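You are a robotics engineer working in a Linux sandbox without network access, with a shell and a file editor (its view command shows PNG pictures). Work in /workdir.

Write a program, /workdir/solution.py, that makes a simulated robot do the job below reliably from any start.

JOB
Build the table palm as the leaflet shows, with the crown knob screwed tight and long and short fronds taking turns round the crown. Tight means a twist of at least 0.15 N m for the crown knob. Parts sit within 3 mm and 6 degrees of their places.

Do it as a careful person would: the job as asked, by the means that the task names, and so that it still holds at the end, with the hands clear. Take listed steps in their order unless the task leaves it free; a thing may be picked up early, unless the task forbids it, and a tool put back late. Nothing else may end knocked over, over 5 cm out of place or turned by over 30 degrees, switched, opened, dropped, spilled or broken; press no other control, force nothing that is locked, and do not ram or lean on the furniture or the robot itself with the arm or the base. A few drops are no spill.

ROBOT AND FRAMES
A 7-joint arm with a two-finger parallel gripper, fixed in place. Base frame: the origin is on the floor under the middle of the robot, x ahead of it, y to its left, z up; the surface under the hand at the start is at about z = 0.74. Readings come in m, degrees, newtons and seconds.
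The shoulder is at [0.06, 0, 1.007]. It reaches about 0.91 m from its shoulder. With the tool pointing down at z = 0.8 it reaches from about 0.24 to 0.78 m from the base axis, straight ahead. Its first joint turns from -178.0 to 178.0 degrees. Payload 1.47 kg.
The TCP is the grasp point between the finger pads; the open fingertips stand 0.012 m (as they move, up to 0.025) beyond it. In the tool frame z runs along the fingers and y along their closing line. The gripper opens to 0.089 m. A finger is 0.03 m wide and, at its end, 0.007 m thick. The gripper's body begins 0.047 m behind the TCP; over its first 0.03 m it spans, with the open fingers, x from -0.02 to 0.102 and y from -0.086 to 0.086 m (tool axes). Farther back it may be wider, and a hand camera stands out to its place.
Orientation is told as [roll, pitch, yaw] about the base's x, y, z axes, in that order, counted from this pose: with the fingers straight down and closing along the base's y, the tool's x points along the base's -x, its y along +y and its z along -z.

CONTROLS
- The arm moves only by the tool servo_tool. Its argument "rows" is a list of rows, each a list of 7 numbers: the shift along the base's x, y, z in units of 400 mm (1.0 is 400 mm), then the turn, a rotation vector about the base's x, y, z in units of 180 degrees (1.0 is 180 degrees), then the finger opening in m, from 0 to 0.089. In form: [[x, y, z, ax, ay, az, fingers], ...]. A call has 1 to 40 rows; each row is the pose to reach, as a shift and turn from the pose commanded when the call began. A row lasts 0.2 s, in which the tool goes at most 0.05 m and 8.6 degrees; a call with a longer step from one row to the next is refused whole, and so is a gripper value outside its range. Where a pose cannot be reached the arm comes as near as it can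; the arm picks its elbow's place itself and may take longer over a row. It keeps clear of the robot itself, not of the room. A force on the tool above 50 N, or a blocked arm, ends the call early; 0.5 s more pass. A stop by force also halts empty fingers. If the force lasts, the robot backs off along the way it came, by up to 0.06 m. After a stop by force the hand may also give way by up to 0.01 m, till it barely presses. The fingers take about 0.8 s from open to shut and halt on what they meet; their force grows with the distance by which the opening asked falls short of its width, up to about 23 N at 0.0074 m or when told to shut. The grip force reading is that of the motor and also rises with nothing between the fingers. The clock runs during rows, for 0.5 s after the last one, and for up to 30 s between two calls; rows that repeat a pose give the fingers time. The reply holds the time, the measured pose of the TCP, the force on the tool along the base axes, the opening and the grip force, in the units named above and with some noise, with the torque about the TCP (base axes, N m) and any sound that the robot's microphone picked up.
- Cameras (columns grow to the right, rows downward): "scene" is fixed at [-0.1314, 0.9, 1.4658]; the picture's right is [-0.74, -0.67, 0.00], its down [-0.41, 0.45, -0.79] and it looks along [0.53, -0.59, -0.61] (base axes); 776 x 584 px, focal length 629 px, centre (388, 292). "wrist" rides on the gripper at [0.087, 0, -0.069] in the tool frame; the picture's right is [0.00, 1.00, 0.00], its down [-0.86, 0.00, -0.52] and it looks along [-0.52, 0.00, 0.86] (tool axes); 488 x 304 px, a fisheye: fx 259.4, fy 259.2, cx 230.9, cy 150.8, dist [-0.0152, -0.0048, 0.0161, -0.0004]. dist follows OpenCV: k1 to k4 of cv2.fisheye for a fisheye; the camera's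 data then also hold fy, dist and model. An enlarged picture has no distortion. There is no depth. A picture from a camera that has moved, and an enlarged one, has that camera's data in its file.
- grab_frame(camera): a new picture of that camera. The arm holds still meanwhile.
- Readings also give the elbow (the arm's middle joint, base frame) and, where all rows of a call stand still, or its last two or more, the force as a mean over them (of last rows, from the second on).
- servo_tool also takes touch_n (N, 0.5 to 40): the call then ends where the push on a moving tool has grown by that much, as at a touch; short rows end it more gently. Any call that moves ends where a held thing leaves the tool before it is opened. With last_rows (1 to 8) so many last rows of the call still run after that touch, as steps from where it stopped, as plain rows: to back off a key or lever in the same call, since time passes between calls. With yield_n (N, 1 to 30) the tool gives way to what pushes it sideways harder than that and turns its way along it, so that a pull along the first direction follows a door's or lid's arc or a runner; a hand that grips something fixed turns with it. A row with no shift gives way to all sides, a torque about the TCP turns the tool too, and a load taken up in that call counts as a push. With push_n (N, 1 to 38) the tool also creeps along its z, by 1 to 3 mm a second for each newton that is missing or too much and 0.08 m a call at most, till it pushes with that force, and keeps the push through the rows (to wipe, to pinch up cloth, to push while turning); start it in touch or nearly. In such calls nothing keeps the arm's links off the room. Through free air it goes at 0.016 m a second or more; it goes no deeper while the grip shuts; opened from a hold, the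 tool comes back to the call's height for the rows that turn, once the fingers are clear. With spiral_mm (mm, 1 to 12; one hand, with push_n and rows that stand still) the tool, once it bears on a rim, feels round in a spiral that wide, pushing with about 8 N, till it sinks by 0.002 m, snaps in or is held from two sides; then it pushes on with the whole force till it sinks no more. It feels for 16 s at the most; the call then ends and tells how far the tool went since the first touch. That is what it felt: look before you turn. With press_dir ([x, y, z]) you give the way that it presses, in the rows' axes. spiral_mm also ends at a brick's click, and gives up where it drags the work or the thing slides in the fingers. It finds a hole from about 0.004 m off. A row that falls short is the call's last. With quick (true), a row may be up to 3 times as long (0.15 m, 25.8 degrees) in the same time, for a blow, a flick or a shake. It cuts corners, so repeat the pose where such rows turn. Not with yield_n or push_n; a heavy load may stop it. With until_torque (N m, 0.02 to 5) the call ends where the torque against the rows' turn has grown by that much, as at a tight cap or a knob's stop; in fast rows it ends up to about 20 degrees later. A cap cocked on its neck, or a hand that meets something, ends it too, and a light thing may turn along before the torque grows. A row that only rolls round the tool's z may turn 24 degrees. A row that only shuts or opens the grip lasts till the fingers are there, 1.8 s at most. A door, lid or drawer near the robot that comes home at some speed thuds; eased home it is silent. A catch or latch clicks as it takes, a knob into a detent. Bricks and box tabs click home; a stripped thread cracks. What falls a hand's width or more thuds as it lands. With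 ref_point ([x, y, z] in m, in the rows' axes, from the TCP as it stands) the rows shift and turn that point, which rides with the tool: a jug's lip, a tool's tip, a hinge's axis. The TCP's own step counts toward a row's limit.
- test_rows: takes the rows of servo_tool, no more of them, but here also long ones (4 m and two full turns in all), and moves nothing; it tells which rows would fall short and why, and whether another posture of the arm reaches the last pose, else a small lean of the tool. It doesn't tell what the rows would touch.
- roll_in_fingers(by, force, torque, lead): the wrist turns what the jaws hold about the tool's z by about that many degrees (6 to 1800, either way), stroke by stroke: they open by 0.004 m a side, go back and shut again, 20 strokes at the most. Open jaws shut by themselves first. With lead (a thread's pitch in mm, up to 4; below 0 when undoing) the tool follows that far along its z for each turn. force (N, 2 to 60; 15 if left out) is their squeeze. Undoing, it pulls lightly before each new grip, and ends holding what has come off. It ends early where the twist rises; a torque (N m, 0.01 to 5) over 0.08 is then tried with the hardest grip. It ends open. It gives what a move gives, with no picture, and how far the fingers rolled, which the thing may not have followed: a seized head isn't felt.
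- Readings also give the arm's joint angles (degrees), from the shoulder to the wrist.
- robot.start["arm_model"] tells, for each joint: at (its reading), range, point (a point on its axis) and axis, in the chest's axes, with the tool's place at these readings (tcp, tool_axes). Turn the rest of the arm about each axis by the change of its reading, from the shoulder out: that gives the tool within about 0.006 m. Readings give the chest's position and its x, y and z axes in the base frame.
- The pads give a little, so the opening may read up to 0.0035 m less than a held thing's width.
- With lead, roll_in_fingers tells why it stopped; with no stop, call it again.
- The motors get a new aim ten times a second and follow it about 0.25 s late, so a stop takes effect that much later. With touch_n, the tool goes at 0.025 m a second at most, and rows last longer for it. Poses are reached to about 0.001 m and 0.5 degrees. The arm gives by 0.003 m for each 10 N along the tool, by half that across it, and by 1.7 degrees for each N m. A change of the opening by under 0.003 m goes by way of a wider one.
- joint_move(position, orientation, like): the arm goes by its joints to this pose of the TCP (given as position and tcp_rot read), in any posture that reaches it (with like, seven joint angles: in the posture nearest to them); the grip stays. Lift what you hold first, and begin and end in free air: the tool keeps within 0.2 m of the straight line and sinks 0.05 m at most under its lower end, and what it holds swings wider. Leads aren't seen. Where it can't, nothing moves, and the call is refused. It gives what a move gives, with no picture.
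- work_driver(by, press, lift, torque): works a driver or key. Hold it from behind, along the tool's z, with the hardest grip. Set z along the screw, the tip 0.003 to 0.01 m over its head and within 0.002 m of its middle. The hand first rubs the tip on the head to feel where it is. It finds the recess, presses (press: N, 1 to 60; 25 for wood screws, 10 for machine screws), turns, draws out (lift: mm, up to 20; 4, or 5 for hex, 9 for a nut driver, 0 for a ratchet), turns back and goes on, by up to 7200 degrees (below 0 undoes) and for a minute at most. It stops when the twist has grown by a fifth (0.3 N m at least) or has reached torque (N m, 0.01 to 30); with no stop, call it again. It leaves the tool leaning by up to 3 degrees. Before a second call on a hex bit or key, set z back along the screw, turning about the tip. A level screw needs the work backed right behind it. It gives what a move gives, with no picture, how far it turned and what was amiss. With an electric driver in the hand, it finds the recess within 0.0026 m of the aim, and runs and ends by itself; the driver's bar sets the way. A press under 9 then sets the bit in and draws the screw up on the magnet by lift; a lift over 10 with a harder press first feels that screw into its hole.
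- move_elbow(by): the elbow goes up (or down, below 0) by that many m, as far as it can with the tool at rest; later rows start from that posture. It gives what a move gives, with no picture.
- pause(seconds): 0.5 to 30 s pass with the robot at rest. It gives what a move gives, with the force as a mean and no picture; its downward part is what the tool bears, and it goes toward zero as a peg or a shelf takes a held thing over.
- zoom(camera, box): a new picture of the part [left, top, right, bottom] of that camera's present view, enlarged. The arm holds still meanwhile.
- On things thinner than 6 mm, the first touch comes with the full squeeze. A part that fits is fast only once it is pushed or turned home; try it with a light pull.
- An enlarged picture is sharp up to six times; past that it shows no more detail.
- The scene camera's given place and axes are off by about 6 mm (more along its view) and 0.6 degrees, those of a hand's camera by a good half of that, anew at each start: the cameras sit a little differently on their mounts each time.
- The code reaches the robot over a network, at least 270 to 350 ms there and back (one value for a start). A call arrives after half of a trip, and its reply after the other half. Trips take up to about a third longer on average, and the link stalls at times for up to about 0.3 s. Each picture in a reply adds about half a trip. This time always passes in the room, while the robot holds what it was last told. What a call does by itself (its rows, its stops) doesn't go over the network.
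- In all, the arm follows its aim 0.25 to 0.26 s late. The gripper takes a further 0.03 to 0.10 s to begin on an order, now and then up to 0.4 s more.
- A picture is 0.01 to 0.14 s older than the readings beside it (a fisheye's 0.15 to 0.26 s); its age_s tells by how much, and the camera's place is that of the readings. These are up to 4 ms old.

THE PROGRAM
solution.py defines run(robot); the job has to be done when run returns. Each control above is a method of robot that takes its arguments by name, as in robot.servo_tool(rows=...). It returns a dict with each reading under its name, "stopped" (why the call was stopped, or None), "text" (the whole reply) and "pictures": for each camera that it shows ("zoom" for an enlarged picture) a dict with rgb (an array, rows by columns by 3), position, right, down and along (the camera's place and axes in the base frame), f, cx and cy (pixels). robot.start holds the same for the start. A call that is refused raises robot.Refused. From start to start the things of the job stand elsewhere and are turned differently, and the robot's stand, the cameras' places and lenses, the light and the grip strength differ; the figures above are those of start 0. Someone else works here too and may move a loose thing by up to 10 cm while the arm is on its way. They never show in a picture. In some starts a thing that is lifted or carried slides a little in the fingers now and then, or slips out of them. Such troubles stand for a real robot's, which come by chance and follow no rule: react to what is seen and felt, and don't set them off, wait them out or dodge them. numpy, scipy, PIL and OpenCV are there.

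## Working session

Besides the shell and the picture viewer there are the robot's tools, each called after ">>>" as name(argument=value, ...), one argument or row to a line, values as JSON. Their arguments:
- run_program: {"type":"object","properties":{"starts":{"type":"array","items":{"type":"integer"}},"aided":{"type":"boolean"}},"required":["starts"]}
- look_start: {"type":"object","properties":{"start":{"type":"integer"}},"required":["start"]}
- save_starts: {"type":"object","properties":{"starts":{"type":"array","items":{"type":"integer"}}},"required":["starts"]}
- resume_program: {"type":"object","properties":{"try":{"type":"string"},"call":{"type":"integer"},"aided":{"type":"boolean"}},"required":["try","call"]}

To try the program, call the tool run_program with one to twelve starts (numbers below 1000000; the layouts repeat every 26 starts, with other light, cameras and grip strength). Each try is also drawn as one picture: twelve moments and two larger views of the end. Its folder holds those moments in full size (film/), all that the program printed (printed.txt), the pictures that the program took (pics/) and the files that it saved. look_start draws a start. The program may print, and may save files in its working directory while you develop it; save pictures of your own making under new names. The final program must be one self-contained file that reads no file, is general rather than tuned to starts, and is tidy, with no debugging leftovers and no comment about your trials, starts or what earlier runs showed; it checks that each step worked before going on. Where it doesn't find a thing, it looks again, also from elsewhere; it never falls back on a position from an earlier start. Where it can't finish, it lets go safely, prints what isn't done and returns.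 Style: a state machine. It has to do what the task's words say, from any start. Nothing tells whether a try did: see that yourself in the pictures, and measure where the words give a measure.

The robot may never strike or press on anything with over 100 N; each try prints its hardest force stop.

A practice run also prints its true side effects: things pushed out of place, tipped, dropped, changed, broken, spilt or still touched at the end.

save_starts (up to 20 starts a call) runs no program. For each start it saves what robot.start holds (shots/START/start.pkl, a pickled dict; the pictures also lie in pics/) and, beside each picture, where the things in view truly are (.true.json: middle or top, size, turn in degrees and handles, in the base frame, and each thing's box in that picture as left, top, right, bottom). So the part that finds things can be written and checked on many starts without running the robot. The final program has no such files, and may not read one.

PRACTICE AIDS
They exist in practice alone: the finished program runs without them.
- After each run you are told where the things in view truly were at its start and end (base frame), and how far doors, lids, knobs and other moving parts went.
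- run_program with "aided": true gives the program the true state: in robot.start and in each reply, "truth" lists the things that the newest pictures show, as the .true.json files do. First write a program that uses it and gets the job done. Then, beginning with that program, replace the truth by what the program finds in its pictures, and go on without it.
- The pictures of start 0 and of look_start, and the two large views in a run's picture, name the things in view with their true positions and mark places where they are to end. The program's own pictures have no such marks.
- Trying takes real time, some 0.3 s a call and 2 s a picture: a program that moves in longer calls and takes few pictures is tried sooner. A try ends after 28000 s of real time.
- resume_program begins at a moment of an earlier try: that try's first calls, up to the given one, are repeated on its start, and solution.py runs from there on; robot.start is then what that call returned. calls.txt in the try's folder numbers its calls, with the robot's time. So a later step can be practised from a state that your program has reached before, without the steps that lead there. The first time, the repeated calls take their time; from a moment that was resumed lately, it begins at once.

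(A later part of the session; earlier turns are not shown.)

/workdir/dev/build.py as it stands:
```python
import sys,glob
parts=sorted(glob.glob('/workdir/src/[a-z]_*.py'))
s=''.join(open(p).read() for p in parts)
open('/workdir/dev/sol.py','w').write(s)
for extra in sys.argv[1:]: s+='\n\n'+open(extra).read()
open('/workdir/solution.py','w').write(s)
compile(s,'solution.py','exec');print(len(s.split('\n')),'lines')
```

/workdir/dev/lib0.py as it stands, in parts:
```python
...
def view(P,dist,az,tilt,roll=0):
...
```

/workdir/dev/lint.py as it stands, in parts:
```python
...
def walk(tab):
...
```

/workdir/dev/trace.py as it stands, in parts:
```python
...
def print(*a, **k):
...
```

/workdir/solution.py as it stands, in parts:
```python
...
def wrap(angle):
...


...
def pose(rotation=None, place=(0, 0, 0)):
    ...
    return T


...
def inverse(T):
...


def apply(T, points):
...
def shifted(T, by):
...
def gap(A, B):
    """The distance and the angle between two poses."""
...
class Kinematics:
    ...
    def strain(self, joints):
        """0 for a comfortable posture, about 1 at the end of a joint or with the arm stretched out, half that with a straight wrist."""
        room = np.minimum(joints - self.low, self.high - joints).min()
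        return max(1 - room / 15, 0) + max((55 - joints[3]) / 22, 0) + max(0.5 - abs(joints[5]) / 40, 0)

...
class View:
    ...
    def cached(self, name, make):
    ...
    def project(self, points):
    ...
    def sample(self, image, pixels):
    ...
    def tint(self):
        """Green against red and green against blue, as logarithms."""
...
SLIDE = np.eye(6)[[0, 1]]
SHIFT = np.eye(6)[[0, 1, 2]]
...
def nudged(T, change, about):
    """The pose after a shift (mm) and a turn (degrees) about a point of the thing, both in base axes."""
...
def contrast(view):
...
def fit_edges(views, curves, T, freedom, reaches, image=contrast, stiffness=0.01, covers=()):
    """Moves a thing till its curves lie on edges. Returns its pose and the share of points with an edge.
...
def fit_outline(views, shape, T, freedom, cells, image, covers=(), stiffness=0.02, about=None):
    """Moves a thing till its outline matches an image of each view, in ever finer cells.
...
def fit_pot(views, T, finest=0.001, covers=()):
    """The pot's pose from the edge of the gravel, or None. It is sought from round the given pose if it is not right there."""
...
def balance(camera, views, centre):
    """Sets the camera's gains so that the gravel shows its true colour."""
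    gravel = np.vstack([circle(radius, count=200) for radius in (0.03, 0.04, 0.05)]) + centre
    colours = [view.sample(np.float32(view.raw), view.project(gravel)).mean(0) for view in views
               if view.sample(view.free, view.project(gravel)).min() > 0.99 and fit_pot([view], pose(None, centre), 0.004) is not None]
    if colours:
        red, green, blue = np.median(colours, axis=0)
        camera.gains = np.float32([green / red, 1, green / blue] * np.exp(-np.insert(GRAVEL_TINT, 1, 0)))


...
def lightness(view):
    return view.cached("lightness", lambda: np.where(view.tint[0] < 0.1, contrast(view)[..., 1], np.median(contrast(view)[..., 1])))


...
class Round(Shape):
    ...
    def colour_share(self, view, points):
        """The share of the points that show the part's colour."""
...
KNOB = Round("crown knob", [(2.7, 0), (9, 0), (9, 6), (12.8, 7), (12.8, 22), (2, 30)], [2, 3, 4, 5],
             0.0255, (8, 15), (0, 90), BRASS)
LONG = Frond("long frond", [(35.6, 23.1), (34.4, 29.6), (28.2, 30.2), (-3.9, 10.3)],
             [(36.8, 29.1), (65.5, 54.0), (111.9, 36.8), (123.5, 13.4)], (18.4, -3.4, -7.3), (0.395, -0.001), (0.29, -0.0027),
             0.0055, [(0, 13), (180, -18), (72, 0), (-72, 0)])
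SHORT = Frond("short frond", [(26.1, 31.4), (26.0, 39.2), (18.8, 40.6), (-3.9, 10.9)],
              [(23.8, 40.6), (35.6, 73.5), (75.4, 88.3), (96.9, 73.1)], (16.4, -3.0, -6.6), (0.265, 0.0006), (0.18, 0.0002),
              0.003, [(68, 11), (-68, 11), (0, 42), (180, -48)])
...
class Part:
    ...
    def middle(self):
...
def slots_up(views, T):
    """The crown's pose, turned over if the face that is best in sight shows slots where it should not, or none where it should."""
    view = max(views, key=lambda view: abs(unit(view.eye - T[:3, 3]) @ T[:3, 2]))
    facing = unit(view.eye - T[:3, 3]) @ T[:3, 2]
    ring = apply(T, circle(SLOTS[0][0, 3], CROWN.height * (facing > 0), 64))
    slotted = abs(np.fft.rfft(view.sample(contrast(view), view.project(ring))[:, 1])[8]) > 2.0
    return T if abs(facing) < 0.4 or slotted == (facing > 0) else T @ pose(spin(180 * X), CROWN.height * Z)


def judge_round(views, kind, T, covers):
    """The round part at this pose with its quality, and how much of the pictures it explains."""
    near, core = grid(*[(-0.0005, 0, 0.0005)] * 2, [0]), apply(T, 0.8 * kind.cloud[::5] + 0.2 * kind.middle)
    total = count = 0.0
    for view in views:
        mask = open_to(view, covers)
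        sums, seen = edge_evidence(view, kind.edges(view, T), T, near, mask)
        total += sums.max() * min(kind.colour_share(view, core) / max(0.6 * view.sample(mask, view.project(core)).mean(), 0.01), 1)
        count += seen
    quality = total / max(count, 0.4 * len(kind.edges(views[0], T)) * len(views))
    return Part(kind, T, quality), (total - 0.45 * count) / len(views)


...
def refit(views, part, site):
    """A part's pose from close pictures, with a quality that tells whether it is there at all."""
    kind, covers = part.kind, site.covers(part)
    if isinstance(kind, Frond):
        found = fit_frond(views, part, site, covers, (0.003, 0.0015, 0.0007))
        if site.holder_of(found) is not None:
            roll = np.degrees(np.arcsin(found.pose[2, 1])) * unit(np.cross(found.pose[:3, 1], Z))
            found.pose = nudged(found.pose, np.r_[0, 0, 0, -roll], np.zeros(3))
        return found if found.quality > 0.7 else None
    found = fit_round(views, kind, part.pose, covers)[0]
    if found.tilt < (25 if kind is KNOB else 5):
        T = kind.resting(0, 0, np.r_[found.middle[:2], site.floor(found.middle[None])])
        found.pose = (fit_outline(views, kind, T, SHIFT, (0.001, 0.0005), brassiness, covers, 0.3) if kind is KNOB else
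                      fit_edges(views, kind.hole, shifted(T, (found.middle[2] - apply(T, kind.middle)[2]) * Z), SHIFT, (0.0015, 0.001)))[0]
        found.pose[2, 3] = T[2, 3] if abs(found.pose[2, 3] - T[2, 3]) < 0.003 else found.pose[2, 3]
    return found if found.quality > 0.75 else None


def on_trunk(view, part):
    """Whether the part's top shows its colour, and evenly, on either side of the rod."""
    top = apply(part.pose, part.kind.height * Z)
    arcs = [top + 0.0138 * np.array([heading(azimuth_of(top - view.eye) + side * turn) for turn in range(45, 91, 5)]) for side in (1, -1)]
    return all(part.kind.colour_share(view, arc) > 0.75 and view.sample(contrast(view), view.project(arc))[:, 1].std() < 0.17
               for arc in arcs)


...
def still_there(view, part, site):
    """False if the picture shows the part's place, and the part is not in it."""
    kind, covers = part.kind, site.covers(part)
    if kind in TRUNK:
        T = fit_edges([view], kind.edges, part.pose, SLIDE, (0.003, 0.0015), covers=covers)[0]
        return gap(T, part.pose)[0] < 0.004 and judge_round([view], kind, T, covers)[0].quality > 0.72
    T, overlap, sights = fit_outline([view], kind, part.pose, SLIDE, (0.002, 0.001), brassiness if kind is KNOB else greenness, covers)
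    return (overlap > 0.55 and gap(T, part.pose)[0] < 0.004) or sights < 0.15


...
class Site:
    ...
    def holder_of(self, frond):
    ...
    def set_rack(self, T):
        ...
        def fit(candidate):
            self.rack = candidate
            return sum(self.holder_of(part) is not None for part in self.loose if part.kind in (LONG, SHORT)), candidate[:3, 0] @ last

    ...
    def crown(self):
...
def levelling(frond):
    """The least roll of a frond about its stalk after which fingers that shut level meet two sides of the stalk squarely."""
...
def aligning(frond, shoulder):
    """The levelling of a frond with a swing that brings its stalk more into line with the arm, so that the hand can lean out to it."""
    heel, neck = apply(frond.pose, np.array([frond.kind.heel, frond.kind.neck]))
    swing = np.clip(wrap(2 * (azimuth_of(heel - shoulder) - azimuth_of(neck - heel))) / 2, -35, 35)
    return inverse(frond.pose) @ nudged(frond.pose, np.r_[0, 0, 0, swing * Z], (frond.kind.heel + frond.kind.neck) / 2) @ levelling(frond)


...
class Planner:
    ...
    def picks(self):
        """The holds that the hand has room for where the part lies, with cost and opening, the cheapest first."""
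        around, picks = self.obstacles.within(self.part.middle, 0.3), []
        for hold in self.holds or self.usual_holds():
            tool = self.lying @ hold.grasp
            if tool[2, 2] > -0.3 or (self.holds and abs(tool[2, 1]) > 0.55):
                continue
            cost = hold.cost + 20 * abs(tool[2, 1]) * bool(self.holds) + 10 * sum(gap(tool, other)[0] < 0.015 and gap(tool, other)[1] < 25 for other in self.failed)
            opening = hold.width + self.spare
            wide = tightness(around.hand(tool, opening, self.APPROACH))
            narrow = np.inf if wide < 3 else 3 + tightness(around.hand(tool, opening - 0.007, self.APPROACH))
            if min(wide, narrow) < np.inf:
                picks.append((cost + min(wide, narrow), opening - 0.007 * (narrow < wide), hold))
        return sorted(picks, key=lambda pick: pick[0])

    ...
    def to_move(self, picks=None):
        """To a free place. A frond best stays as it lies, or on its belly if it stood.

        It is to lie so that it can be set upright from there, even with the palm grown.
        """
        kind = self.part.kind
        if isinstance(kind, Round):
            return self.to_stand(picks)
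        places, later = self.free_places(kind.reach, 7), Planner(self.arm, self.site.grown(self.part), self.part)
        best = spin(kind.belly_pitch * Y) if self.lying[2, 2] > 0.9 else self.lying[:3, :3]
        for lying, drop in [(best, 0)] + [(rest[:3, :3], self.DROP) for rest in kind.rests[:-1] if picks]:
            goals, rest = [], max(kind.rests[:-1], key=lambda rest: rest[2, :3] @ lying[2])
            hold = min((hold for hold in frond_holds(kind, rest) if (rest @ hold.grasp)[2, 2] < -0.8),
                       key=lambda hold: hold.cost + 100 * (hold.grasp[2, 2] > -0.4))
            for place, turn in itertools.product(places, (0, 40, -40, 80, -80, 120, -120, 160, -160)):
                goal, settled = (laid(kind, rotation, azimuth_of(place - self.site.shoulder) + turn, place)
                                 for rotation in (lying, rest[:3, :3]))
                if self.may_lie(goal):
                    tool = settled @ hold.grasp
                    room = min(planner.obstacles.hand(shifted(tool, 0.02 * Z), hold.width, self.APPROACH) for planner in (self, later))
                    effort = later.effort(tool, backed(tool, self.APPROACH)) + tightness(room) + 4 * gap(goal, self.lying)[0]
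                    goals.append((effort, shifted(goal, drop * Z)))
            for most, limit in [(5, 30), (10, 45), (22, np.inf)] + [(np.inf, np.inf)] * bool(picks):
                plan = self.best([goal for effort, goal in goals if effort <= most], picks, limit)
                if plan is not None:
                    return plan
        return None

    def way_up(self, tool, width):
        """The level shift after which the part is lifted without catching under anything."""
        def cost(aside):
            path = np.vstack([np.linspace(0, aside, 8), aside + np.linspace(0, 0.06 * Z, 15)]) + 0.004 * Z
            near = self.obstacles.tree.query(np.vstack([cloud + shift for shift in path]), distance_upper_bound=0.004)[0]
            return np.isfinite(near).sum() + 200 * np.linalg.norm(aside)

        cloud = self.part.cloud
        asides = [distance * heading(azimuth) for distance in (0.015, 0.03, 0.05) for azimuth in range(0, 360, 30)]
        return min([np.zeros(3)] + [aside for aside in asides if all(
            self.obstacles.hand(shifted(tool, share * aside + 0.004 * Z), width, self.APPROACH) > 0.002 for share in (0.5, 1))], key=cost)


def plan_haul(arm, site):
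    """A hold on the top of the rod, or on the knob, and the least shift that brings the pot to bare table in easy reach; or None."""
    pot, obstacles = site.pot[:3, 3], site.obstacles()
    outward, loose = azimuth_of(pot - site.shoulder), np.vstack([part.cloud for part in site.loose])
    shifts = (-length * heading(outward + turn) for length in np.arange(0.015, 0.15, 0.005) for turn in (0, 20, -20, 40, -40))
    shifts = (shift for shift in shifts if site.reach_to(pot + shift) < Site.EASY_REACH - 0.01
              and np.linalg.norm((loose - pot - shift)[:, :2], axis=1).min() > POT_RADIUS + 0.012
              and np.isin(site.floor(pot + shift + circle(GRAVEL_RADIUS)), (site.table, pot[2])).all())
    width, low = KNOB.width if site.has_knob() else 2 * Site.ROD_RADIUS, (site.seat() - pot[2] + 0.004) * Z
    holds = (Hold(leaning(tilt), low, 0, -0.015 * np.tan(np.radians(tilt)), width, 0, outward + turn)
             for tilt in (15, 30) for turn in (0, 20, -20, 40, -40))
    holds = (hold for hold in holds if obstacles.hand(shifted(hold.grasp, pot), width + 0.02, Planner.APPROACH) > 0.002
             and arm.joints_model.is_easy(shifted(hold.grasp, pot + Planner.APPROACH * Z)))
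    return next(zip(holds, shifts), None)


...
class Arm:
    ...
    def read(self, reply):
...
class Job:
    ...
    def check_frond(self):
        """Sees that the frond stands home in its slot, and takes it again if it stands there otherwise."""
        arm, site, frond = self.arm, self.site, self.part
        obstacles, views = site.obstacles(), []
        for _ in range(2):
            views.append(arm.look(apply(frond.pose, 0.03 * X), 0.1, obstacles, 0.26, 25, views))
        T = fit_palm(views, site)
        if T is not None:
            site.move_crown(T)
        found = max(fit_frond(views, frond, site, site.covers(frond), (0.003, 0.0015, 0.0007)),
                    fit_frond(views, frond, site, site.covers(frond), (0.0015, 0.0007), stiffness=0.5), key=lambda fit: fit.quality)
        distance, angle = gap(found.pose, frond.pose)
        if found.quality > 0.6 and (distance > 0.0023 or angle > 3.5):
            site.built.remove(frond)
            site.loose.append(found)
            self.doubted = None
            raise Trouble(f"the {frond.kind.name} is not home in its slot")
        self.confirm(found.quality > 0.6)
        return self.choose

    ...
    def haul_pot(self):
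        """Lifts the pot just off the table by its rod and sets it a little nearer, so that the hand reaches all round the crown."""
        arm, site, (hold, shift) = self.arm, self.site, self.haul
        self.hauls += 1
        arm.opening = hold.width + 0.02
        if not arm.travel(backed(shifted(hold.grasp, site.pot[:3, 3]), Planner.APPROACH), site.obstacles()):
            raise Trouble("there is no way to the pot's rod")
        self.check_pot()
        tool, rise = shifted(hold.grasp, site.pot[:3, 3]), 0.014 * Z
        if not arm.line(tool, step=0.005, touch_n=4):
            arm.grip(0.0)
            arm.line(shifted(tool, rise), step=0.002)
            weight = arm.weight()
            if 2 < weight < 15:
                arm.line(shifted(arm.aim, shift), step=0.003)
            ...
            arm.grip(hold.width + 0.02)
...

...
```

```bash
cd /workdir && cp solution.py /tmp/before.py && cp -r src /tmp/src_033pre && cat > /tmp/wrap.py <<'EOF'
import glob
edits = [
('''"""0 for a comfortable posture, about 1 at the end of a joint or with the arm stretched out, half that with a straight wrist."""''',
 '''"""0 for an easy posture, about 1 at a joint's end or with the arm stretched out, half that with a straight wrist."""'''),
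('''                if view.sample(view.free, view.project(gravel)).min() > 0.99 and fit_pot([view], pose(None, centre), 0.004) is not None]''',
 '''                if view.sample(view.free, view.project(gravel)).min() > 0.99
                and fit_pot([view], pose(None, centre), 0.004) is not None]'''),
('''    return view.cached("lightness", lambda: np.where(view.tint[0] < 0.1, contrast(view)[..., 1], np.median(contrast(view)[..., 1])))''',
 '''    return view.cached("lightness", lambda: np.where(
        view.tint[0] < 0.1, contrast(view)[..., 1], np.median(contrast(view)[..., 1])))'''),
('''"""The crown's pose, turned over if the face that is best in sight shows slots where it should not, or none where it should."""''',
 '''"""The crown's pose, turned over if the face best in sight shows slots where it should not, or none where it should."""'''),
('''        total += sums.max() * min(kind.colour_share(view, core) / max(0.6 * view.sample(mask, view.project(core)).mean(), 0.01), 1)''',
 '''        total += sums.max() * min(kind.colour_share(view, core)
                                  / max(0.6 * view.sample(mask, view.project(core)).mean(), 0.01), 1)'''),
('''                       fit_edges(views, kind.hole, shifted(T, (found.middle[2] - apply(T, kind.middle)[2]) * Z), SHIFT, (0.0015, 0.001)))[0]''',
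 '''                       fit_edges(views, kind.hole, shifted(T, (found.middle[2] - apply(T, kind.middle)[2]) * Z),
                                 SHIFT, (0.0015, 0.001)))[0]'''),
('''for turn in range(45, 91, 5)]) for side in (1, -1)]''', '''for turn in range(45, 91, 5)])
            for side in (1, -1)]'''),
('''"""The levelling of a frond with a swing that brings its stalk more into line with the arm, so that the hand can lean out to it."""''',
 '''"""A frond's levelling with a swing that brings its stalk more into line with the arm, so the hand can lean out to it."""'''),
('''    return inverse(frond.pose) @ nudged(frond.pose, np.r_[0, 0, 0, swing * Z], (frond.kind.heel + frond.kind.neck) / 2) @ levelling(frond)''',
 '''    return (inverse(frond.pose) @ nudged(frond.pose, np.r_[0, 0, 0, swing * Z], (frond.kind.heel + frond.kind.neck) / 2)
            @ levelling(frond))'''),
('''+ 10 * sum(gap(tool, other)[0] < 0.015 and gap(tool, other)[1] < 25 for other in self.failed)''',
 '''+ 10 * sum(
                gap(tool, other)[0] < 0.015 and gap(tool, other)[1] < 25 for other in self.failed)'''),
('''hold.width, self.APPROACH) for planner in (self, later))''', '''hold.width, self.APPROACH)
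                               for planner in (self, later))'''),
('''width, self.APPROACH) > 0.002 for share in (0.5, 1))], key=cost)''', '''width, self.APPROACH) > 0.002
            for share in (0.5, 1))], key=cost)'''),
('''"""A hold on the top of the rod, or on the knob, and the least shift that brings the pot to bare table in easy reach; or None."""''',
 '''"""A hold on the rod's top or the knob, and the least shift that brings the pot to bare table in easy reach; or None."""'''),
('''(0.0015, 0.0007), stiffness=0.5), key=lambda fit: fit.quality)''', '''(0.0015, 0.0007), stiffness=0.5),
                    key=lambda fit: fit.quality)'''),
('''"""Lifts the pot just off the table by its rod and sets it a little nearer, so that the hand reaches all round the crown."""''',
 '''"""Lifts the pot just off the table by its rod and sets it a little nearer, so the hand reaches all round the crown."""'''),
]
files = {f: open(f).read() for f in glob.glob('src/*.py')}
for old, new in edits:
    hits = [f for f, s in files.items() if old in s]
    assert len(hits) == 1 and files[hits[0]].count(old) == 1, (old, hits)
    files[hits[0]] = files[hits[0]].replace(old, new)
for f, s in files.items():
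    open(f, 'w').write(s)
EOF
python /tmp/wrap.py && python dev/build.py && python dev/lint.py | grep -v "unused local"; python - <<'EOF'
import ast
def norm(p):
    t=ast.parse(open(p).read())
    for n in ast.walk(t):
        if isinstance(n,(ast.FunctionDef,ast.ClassDef,ast.Module)) and ast.get_docstring(n): n.body[0].value.value=''
    return ast.dump(t)
print('same code:', norm('/tmp/before.py')==norm('/workdir/solution.py'))
EOF
grep -n "open(\|pickle\|truth\|import os\|import sys" solution.py; grep -n "#" solution.py | grep -v "# ---" | head -30; cp -r src /tmp/src_033; md5sum solution.py
```

```text
same code: True
c0a3500c63dda945023e176b8907024e  solution.py
Traceback (most recent call last):
  File "/tmp/wrap.py", line 43, in <module>
    assert len(hits) == 1 and files[hits[0]].count(old) == 1, (old, hits)
           ^^^^^^^^^^^^^^^^^^^^^^^^^^^^^^^^^^^^^^^^^^^^^^^^^
AssertionError: ('                if view.sample(view.free, view.project(gravel)).min() > 0.99 and fit_pot([view], pose(None, centre), 0.004) is not None]', [])
```

```bash
cd /workdir && python - <<'EOF'
s=open('/tmp/wrap.py').read()
s=s.replace("""('''                if view.sample(view.free""","""('''if view.sample(view.free""").replace(""" '''                if view.sample(view.free, view.project(gravel)).min() > 0.99
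                and""",""" '''if view.sample(view.free, view.project(gravel)).min() > 0.99
               and""")
s=s.replace("""('''                       fit_edges(views""","""('''fit_edges(views""").replace(""" '''                       fit_edges(views""",""" '''fit_edges(views""").replace("""                                 SHIFT, (0.0015""","""                                SHIFT, (0.0015""")
open('/tmp/wrap.py','w').write(s)
EOF
python /tmp/wrap.py && python dev/build.py && python dev/lint.py | grep -v "unused local"; python - <<'EOF'
import ast
def norm(p):
    t=ast.parse(open(p).read())
    for n in ast.walk(t):
        if isinstance(n,(ast.FunctionDef,ast.ClassDef,ast.Module)) and ast.get_docstring(n): n.body[0].value.value=''
    return ast.dump(t)
print('same code:', norm('/tmp/before.py')==norm('/workdir/solution.py'))
EOF
diff -U1 /tmp/before.py solution.py | grep -v "^-" | cut -c1-140; rm -rf /tmp/src_033; cp -r src /tmp/src_033; md5sum solution.py
```

```text
2759 lines
long lines [1242, 1351]
same code: True
+++ solution.py	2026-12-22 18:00:35.310584860 +0000
@@ -215,3 +215,3 @@
     def strain(self, joints):
+        """0 for an easy posture, about 1 at a joint's end or with the arm stretched out, half that with a straight wrist."""
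         room = np.minimum(joints - self.low, self.high - joints).min()
@@ -688,3 +688,4 @@
     colours = [view.sample(np.float32(view.raw), view.project(gravel)).mean(0) for view in views
+               if view.sample(view.free, view.project(gravel)).min() > 0.99
+               and fit_pot([view], pose(None, centre), 0.004) is not None]
     if colours:
@@ -760,3 +761,4 @@
 def lightness(view):
+    return view.cached("lightness", lambda: np.where(
+        view.tint[0] < 0.1, contrast(view)[..., 1], np.median(contrast(view)[..., 1])))
 
@@ -1010,3 +1012,3 @@
 def slots_up(views, T):
+    """The crown's pose, turned over if the face best in sight shows slots where it should not, or none where it should."""
     view = max(views, key=lambda view: abs(unit(view.eye - T[:3, 3]) @ T[:3, 2]))
@@ -1025,3 +1027,4 @@
         sums, seen = edge_evidence(view, kind.edges(view, T), T, near, mask)
+        total += sums.max() * min(kind.colour_share(view, core)
+                                  / max(0.6 * view.sample(mask, view.project(core)).mean(), 0.01), 1)
         count += seen
@@ -1166,3 +1169,4 @@
         found.pose = (fit_outline(views, kind, T, SHIFT, (0.001, 0.0005), brassiness, covers, 0.3) if kind is KNOB else
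+                      fit_edges(views, kind.hole, shifted(T, (found.middle[2] - apply(T, kind.middle)[2]) * Z),
+                                SHIFT, (0.0015, 0.001)))[0]
         found.pose[2, 3] = T[2, 3] if abs(found.pose[2, 3] - T[2, 3]) < 0.003 else found.pose[2, 3]
@@ -1174,3 +1178,4 @@
     top = apply(part.pose, part.kind.height * Z)
+    arcs = [top + 0.0138 * np.array([heading(azimuth_of(top - view.eye) + side * turn) for turn in range(45, 91, 5)])
+            for side in (1, -1)]
     return all(part.kind.colour_share(view, arc) > 0.75 and view.sample(contrast(view), view.project(arc))[:, 1].std() < 0.17
@@ -1540,6 +1545,7 @@
 def aligning(frond, shoulder):
+    """A frond's levelling with a swing that brings its stalk more into line with the arm, so the hand can lean out to it."""
     heel, neck = apply(frond.pose, np.array([frond.kind.heel, frond.kind.neck]))
     swing = np.clip(wrap(2 * (azimuth_of(heel - shoulder) - azimuth_of(neck - heel))) / 2, -35, 35)
+    return (inverse(frond.pose) @ nudged(frond.pose, np.r_[0, 0, 0, swing * Z], (frond.kind.heel + frond.kind.neck) / 2)
+            @ levelling(frond))
 
@@ -1627,3 +1633,4 @@
                 continue
+            cost = hold.cost + 20 * abs(tool[2, 1]) * bool(self.holds) + 10 * sum(
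+                gap(tool, other)[0] < 0.015 and gap(tool, other)[1] < 25 for other in self.failed)
             opening = hold.width + self.spare
@@ -1770,3 +1777,4 @@
                     tool = settled @ hold.grasp
+                    room = min(planner.obstacles.hand(shifted(tool, 0.02 * Z), hold.width, self.APPROACH)
+                               for planner in (self, later))
                     effort = later.effort(tool, backed(tool, self.APPROACH)) + tightness(room) + 4 * gap(goal, self.lying)[0]
@@ -1789,3 +1797,4 @@
         return min([np.zeros(3)] + [aside for aside in asides if all(
+            self.obstacles.hand(shifted(tool, share * aside + 0.004 * Z), width, self.APPROACH) > 0.002
+            for share in (0.5, 1))], key=cost)
 
@@ -1793,3 +1802,3 @@
 def plan_haul(arm, site):
+    """A hold on the rod's top or the knob, and the least shift that brings the pot to bare table in easy reach; or None."""
     pot, obstacles = site.pot[:3, 3], site.obstacles()
@@ -2625,3 +2634,4 @@
         found = max(fit_frond(views, frond, site, site.covers(frond), (0.003, 0.0015, 0.0007)),
+                    fit_frond(views, frond, site, site.covers(frond), (0.0015, 0.0007), stiffness=0.5),
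+                    key=lambda fit: fit.quality)
         distance, angle = gap(found.pose, frond.pose)
@@ -2638,3 +2648,3 @@
     def haul_pot(self):
+        """Lifts the pot just off the table by its rod and sets it a little nearer, so the hand reaches all round the crown."""
         arm, site, (hold, shift) = self.arm, self.site, self.haul
d49308616f654ca76a1f30e15f80e64e  solution.py
```

```bash
cd /workdir && python - <<'EOF'
import glob
edits=[('''    T, overlap, sights = fit_outline([view], kind, part.pose, SLIDE, (0.002, 0.001), brassiness if kind is KNOB else greenness, covers)''',
'''    T, overlap, sights = fit_outline([view], kind, part.pose, SLIDE, (0.002, 0.001),
                                     brassiness if kind is KNOB else greenness, covers)'''),
('''return sum(self.holder_of(part) is not None for part in self.loose if part.kind in (LONG, SHORT)), candidate[:3, 0] @ last''',
'''return (sum(self.holder_of(part) is not None for part in self.loose if part.kind in (LONG, SHORT)),
                    candidate[:3, 0] @ last)''')]
for old,new in edits:
    for f in glob.glob('src/*.py'):
        s=open(f).read()
        if old in s: open(f,'w').write(s.replace(old,new)); print('ok',f)
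EOF
python dev/build.py && python dev/lint.py | grep -v "unused local"; python - <<'EOF'
import ast
def norm(p):
    t=ast.parse(open(p).read())
    for n in ast.walk(t):
        if isinstance(n,(ast.FunctionDef,ast.ClassDef,ast.Module)) and ast.get_docstring(n): n.body[0].value.value=''
    return ast.dump(t)
print('same code:', norm('/tmp/before.py')==norm('/workdir/solution.py'))
EOF
rm -rf /tmp/src_033; cp -r src /tmp/src_033; md5sum solution.py; df -h /workdir | tail -1; ls runs | sed 's/.*start//' | sort -n | uniq | tr '\n' ' '
```

```text
ok src/e_parts.py
ok src/f_site.py
2761 lines
long lines []
same code: True
73801173aa0cb0e51ad35764347f5415  solution.py
/dev/vda        252G  8.0G   74G  10% /
0 mock113 1 2 3 4 5 6 8 9 10 11 12 13 14 15 16 17 18 19 20 21 22 23 24 25 26 27 28 29 30 31 32 33 34 35 36 37 38 40 43 44 46 47 48 49 50 51 52 53 54 55 56 58 61 62 66 69 73 74 78 79 80 81 82 83 84 85 86 87 88 89 104 106 107 108 109 110 111 113 114 115 130 131 132 133 135 137 138 139 140 141 156 157 158 159 160 161 162 163 164 165 166 167 175 
```

>>> run_program(
  starts=[187,169,171,172,177,178],
)

```text
start 187: the program ran to its end; ended at 1441 s after 791 calls; force stops 0; side effects: none; picture: runs/033_start187/film.png
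truly, at the start (base frame, m): weighted palm pot middle [0.463, 0.084, 0.851], turned 108.0 degrees; trunk foot middle [0.235, 0.305, 0.753], turned -9.0 degrees; trunk section middle [0.409, 0.232, 0.761], turned 110.0 degrees; trunk section middle [0.287, 0.118, 0.753], turned -9.0 degrees; trunk section middle [0.459, 0.448, 0.761], turned -166.0 degrees; trunk section middle [0.24, 0.059, 0.753], turned 97.0 degrees; coconut ring middle [0.344, 0.588, 0.748], turned -45.0 degrees; slotted crown middle [0.336, 0.238, 0.759], turned 74.0 degrees; long frond middle [0.274, -0.095, 0.761], turned -67.0 degrees; short frond middle [0.472, -0.167, 0.794], turned 7.0 degrees; long frond middle [0.353, -0.247, 0.775], turned 7.0 degrees; short frond middle [0.333, -0.184, 0.794], turned 7.0 degrees; long frond middle [0.498, -0.345, 0.761], turned 46.0 degrees; short frond middle [0.465, -0.103, 0.794], turned 7.0 degrees; long frond middle [0.338, -0.377, 0.761], turned 38.0 degrees; short frond middle [0.48, -0.232, 0.794], turned 7.0 degrees
truly, at the end (base frame, m): weighted palm pot middle [0.463, 0.084, 0.851], turned 107.0 degrees; trunk foot middle [0.463, 0.084, 0.791], turned -35.0 degrees; trunk section middle [0.463, 0.084, 0.817], turned 73.0 degrees; trunk section middle [0.463, 0.085, 0.844], turned 87.0 degrees; trunk section middle [0.463, 0.084, 0.898], turned 116.0 degrees; trunk section middle [0.463, 0.084, 0.871], turned -161.0 degrees; coconut ring middle [0.463, 0.084, 0.92], turned -107.0 degrees; slotted crown middle [0.463, 0.084, 0.939], turned 28.0 degrees; long frond middle [0.425, 0.156, 0.96], turned 118.0 degrees; short frond middle [0.484, 0.151, 0.979], turned 73.0 degrees; long frond middle [0.536, 0.123, 0.96], turned 28.0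 degrees; short frond middle [0.397, 0.104, 0.979], turned 163.0 degrees; long frond middle [0.503, 0.012, 0.96], turned -62.0 degrees; short frond middle [0.53, 0.063, 0.979], turned -17.0 degrees; long frond middle [0.391, 0.045, 0.96], turned -152.0 degrees; short frond middle [0.443, 0.017, 0.979], turned -107.0 degrees

start 169: the program ran to its end; ended at 2012 s after 1099 calls; force stops 0; side effects: none; picture: runs/033_start169/film.png
truly, at the start (base frame, m): weighted palm pot middle [0.457, 0.191, 0.851], turned -70.0 degrees; trunk foot middle [0.485, 0.337, 0.761], turned -89.0 degrees; trunk section middle [0.337, 0.712, 0.753], turned -88.0 degrees; trunk section middle [0.37, 0.385, 0.761], turned 51.0 degrees; trunk section middle [0.256, 0.396, 0.753], turned -124.0 degrees; trunk section middle [0.284, 0.308, 0.753], turned -117.0 degrees; coconut ring middle [0.361, 0.573, 0.756], turned 165.0 degrees; slotted crown middle [0.572, 0.361, 0.751], turned -31.0 degrees; long frond middle [0.34, 0.035, 0.775], turned -1.0 degrees; short frond middle [0.467, -0.032, 0.794], turned -1.0 degrees; long frond middle [0.338, -0.095, 0.775], turned -1.0 degrees; short frond middle [0.327, -0.03, 0.794], turned -1.0 degrees; long frond middle [0.477, -0.162, 0.775], turned -1.0 degrees; short frond middle [0.312, 0.185, 0.749], turned -153.0 degrees; long frond middle [0.337, -0.16, 0.775], turned -1.0 degrees; short frond middle [0.457, -0.296, 0.75], turned -131.0 degrees
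truly, at the end (base frame, m): weighted palm pot middle [0.455, 0.191, 0.851], turned -75.0 degrees; trunk foot middle [0.455, 0.191, 0.791], turned -112.0 degrees; trunk section middle [0.456, 0.191, 0.898], turned -138.0 degrees; trunk section middle [0.455, 0.19, 0.844], turned 24.0 degrees; trunk section middle [0.455, 0.191, 0.871], turned -146.0 degrees; trunk section middle [0.455, 0.191, 0.817], turned -112.0 degrees; coconut ring middle [0.455, 0.191, 0.92], turned 132.0 degrees; slotted crown middle [0.455, 0.191, 0.939], turned -51.0 degrees; long frond middle [0.374, 0.2, 0.96], turned 174.0 degrees; short frond middle [0.51, 0.235, 0.979], turned 39.0 degrees; long frond middle [0.537, 0.183, 0.96], turned -6.0 degrees; short frond middle [0.401, 0.148, 0.979], turned -141.0 degrees; long frond middle [0.464, 0.273, 0.96], turned 84.0 degrees; short frond middle [0.499, 0.137, 0.979], turned -51.0 degrees; long frond middle [0.447, 0.11, 0.96], turned -96.0 degrees; short frond middle [0.412, 0.246, 0.979], turned 129.0 degrees
choose: no crown knob is in sight and in reach

start 171: the program ran to its end; ended at 1777 s after 999 calls; force stops 0; side effects: none; picture: runs/033_start171/film.png
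truly, at the start (base frame, m): weighted palm pot middle [0.49, 0.15, 0.851], turned -90.0 degrees; trunk foot middle [0.359, 0.61, 0.753], turned -155.0 degrees; trunk section middle [0.616, 0.518, 0.753], turned -49.0 degrees; trunk section middle [0.433, 0.476, 0.761], turned 47.0 degrees; trunk section middle [0.649, 0.2, 0.753], turned 172.0 degrees; trunk section middle [0.358, 0.419, 0.761], turned 62.0 degrees; coconut ring middle [0.389, 0.275, 0.756], turned 13.0 degrees; slotted crown middle [0.599, 0.308, 0.751], turned 74.0 degrees; long frond middle [0.608, 0.002, 0.761], turned -159.0 degrees; short frond middle [0.509, -0.087, 0.794], turned 0.0 degrees; long frond middle [0.486, -0.334, 0.757], turned 2.0 degrees; short frond middle [0.396, 0.168, 0.749], turned -64.0 degrees; long frond middle [0.522, -0.217, 0.775], turned 0.0 degrees; short frond middle [0.278, -0.073, 0.749], turned -33.0 degrees; long frond middle [0.382, -0.217, 0.775], turned 0.0 degrees; short frond middle [0.509, -0.152, 0.794], turned 0.0 degrees
truly, at the end (base frame, m): weighted palm pot middle [0.49, 0.15, 0.851], turned -90.0 degrees; trunk foot middle [0.489, 0.15, 0.791], turned 166.0 degrees; trunk section middle [0.49, 0.15, 0.898], turned -65.0 degrees; trunk section middle [0.49, 0.149, 0.871], turned 29.0 degrees; trunk section middle [0.49, 0.15, 0.817], turned -164.0 degrees; trunk section middle [0.49, 0.15, 0.844], turned -14.0 degrees; coconut ring middle [0.49, 0.149, 0.92], turned 9.0 degrees; slotted crown middle [0.49, 0.149, 0.939], turned 74.0 degrees; long frond middle [0.418, 0.109, 0.96], turned -151.0 degrees; short frond middle [0.423, 0.168, 0.979], turned 164.0 degrees; long frond middle [0.449, 0.221, 0.96], turned 120.0 degrees; short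 frond middle [0.509, 0.216, 0.979], turned 74.0 degrees; long frond middle [0.53, 0.078, 0.96], turned -61.0 degrees; short frond middle [0.47, 0.082, 0.979], turned -106.0 degrees; long frond middle [0.562, 0.189, 0.96], turned 29.0 degrees; short frond middle [0.557, 0.13, 0.979], turned -16.0 degrees

start 172: the program ran to its end; ended at 2206 s after 1258 calls; force stops 0; side effects: none; picture: runs/033_start172/film.png
truly, at the start (base frame, m): weighted palm pot middle [0.49, 0.1, 0.851], turned -90.0 degrees; trunk foot middle [0.383, 0.437, 0.761], turned -20.0 degrees; trunk section middle [0.262, 0.337, 0.753], turned 126.0 degrees; trunk section middle [0.346, 0.071, 0.753], turned -4.0 degrees; trunk section middle [0.585, 0.349, 0.753], turned 162.0 degrees; trunk section middle [0.352, 0.006, 0.753], turned 120.0 degrees; coconut ring middle [0.372, 0.519, 0.753], turned -88.0 degrees; slotted crown middle [0.349, 0.608, 0.751], turned -70.0 degrees; long frond middle [0.382, -0.072, 0.775], turned 0.0 degrees; short frond middle [0.509, -0.137, 0.794], turned 0.0 degrees; long frond middle [0.344, -0.242, 0.761], turned 2.0 degrees; short frond middle [0.369, -0.137, 0.794], turned 0.0 degrees; long frond middle [0.484, -0.391, 0.757], turned 0.0 degrees; short frond middle [0.684, 0.107, 0.749], turned -73.0 degrees; long frond middle [0.351, -0.374, 0.757], turned -52.0 degrees; short frond middle [0.509, -0.202, 0.794], turned 0.0 degrees
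truly, at the end (base frame, m): weighted palm pot middle [0.49, 0.1, 0.851], turned -90.0 degrees; trunk foot middle [0.49, 0.1, 0.791], turned -51.0 degrees; trunk section middle [0.49, 0.101, 0.898], turned -40.0 degrees; trunk section middle [0.49, 0.1, 0.817], turned -51.0 degrees; trunk section middle [0.49, 0.1, 0.844], turned 129.0 degrees; trunk section middle [0.49, 0.1, 0.871], turned 94.0 degrees; coconut ring middle [0.49, 0.1, 0.92], turned -153.0 degrees; slotted crown middle [0.49, 0.1, 0.939], turned -133.0 degrees; long frond middle [0.546, 0.16, 0.96], turned 47.0 degrees; short frond middle [0.493, 0.031, 0.979], turned -88.0 degrees; long frond middle [0.55, 0.045, 0.96], turned -43.0 degrees; short frond middle [0.56, 0.103, 0.979], turned 2.0 degrees; long frond middle [0.43, 0.156, 0.96], turned 137.0 degrees; short frond middle [0.42, 0.098, 0.979], turned -178.0 degrees; long frond middle [0.434, 0.04, 0.96], turned -133.0 degrees; short frond middle [0.488, 0.17, 0.979], turned 92.0 degrees
pick: the trunk section has been moved
thread: the part has slipped out of the fingers
screw: the part has slipped out of the fingers

start 177: the program ran to its end; ended at 1709 s after 965 calls; force stops 0; side effects: none; picture: runs/033_start177/film.png
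truly, at the start (base frame, m): weighted palm pot middle [0.247, 0.356, 0.851], turned 135.0 degrees; trunk foot middle [0.102, 0.45, 0.761], turned 150.0 degrees; trunk section middle [0.004, 0.783, 0.753], turned 163.0 degrees; trunk section middle [0.363, 0.546, 0.753], turned -75.0 degrees; trunk section middle [0.105, 0.768, 0.753], turned -69.0 degrees; trunk section middle [-0.027, 0.508, 0.753], turned -74.0 degrees; coconut ring middle [0.152, 0.549, 0.756], turned 68.0 degrees; slotted crown middle [-0.064, 0.598, 0.757], turned 45.0 degrees; long frond middle [0.362, 0.253, 0.775], turned 45.0 degrees; short frond middle [0.498, 0.297, 0.794], turned 45.0 degrees; long frond middle [0.454, 0.161, 0.775], turned 45.0 degrees; short frond middle [0.399, 0.198, 0.794], turned 45.0 degrees; long frond middle [0.576, 0.021, 0.757], turned -130.0 degrees; short frond middle [0.453, 0.343, 0.794], turned 45.0 degrees; long frond middle [0.5, 0.115, 0.775], turned 45.0 degrees; short frond middle [0.472, 0.495, 0.749], turned 106.0 degrees
truly, at the end (base frame, m): weighted palm pot middle [0.246, 0.356, 0.851], turned 135.0 degrees; trunk foot middle [0.246, 0.356, 0.791], turned 35.0 degrees; trunk section middle [0.246, 0.356, 0.898], turned 72.0 degrees; trunk section middle [0.247, 0.356, 0.817], turned -149.0 degrees; trunk section middle [0.247, 0.356, 0.871], turned -158.0 degrees; trunk section middle [0.247, 0.357, 0.844], turned -109.0 degrees; coconut ring middle [0.246, 0.357, 0.92], turned 8.0 degrees; slotted crown middle [0.246, 0.357, 0.939], turned -151.0 degrees; long frond middle [0.319, 0.396, 0.96], turned 29.0 degrees; short frond middle [0.313, 0.337, 0.979], turned -16.0 degrees; long frond middle [0.207, 0.429, 0.96], turned 119.0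 degrees; short frond middle [0.266, 0.424, 0.979], turned 74.0 degrees; long frond middle [0.174, 0.318, 0.96], turned -151.0 degrees; short frond middle [0.179, 0.376, 0.979], turned 164.0 degrees; long frond middle [0.286, 0.285, 0.96], turned -61.0 degrees; short frond middle [0.227, 0.29, 0.979], turned -106.0 degrees

start 178: the program ran to its end; ended at 1893 s after 1040 calls; force stops 0; side effects: none; picture: runs/033_start178/film.png
truly, at the start (base frame, m): weighted palm pot middle [0.49, 0.15, 0.851], turned -90.0 degrees; trunk foot middle [0.381, 0.415, 0.761], turned -101.0 degrees; trunk section middle [0.281, 0.257, 0.753], turned 49.0 degrees; trunk section middle [0.443, 0.536, 0.761], turned 121.0 degrees; trunk section middle [0.347, 0.196, 0.753], turned -141.0 degrees; trunk section middle [0.414, 0.335, 0.761], turned -77.0 degrees; coconut ring middle [0.27, 0.394, 0.748], turned 162.0 degrees; slotted crown middle [0.594, 0.46, 0.751], turned 175.0 degrees; long frond middle [0.382, -0.022, 0.775], turned 0.0 degrees; short frond middle [0.509, -0.087, 0.794], turned 0.0 degrees; long frond middle [0.382, -0.152, 0.775], turned 0.0 degrees; short frond middle [0.327, 0.092, 0.749], turned 78.0 degrees; long frond middle [0.595, -0.316, 0.757], turned -25.0 degrees; short frond middle [0.665, 0.091, 0.75], turned 162.0 degrees; long frond middle [0.382, -0.217, 0.775], turned 0.0 degrees; short frond middle [0.358, -0.362, 0.749], turned -161.0 degrees
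truly, at the end (base frame, m): weighted palm pot middle [0.49, 0.15, 0.851], turned -90.0 degrees; trunk foot middle [0.49, 0.151, 0.791], turned -103.0 degrees; trunk section middle [0.489, 0.15, 0.871], turned 27.0 degrees; trunk section middle [0.49, 0.15, 0.898], turned 89.0 degrees; trunk section middle [0.489, 0.15, 0.817], turned -147.0 degrees; trunk section middle [0.489, 0.151, 0.844], turned -88.0 degrees; coconut ring middle [0.49, 0.151, 0.92], turned 134.0 degrees; slotted crown middle [0.49, 0.15, 0.939], turned 159.0 degrees; long frond middle [0.565, 0.184, 0.96], turned 24.0 degrees; short frond middle [0.555, 0.126, 0.979], turned -21.0 degrees; long frond middle [0.524, 0.076, 0.96], turned -66.0 degrees; short frond middle [0.425, 0.176, 0.979], turned 159.0 degrees; long frond middle [0.415, 0.117, 0.96], turned -156.0 degrees; short frond middle [0.514, 0.216, 0.979], turned 69.0 degrees; long frond middle [0.456, 0.225, 0.96], turned 114.0 degrees; short frond middle [0.466, 0.085, 0.979], turned -111.0 degrees
```

```bash
cd /workdir; for s in 187 169 171 172 177 178; do echo "== $s"; cat runs/033_start$s/printed.txt; grep -n "roll_in_fingers" runs/033_start$s/calls.txt | cut -c1-300; done; ls runs/033_start172
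```

```text
== 187
367:367 665.9 s roll_in_fingers
368:368 727.6 s roll_in_fingers
369:369 764.2 s roll_in_fingers
== 169
choose: no crown knob is in sight and in reach
403:403 725.5 s roll_in_fingers
404:404 785.5 s roll_in_fingers
405:405 822.7 s roll_in_fingers
== 171
363:363 649.2 s roll_in_fingers
364:364 709.4 s roll_in_fingers
365:365 745.6 s roll_in_fingers
== 172
pick: the trunk section has been moved
thread: the part has slipped out of the fingers
screw: the part has slipped out of the fingers
701:701 1252.9 s roll_in_fingers
702:702 1314.6 s roll_in_fingers
703:703 1351.2 s roll_in_fingers
== 177
374:374 673.2 s roll_in_fingers
375:375 733.9 s roll_in_fingers
376:376 778.8 s roll_in_fingers
== 178
366:366 661.2 s roll_in_fingers
367:367 722.6 s roll_in_fingers
368:368 767.8 s roll_in_fingers
calls.txt
film
film.png
pics
printed.txt
solution.py
```

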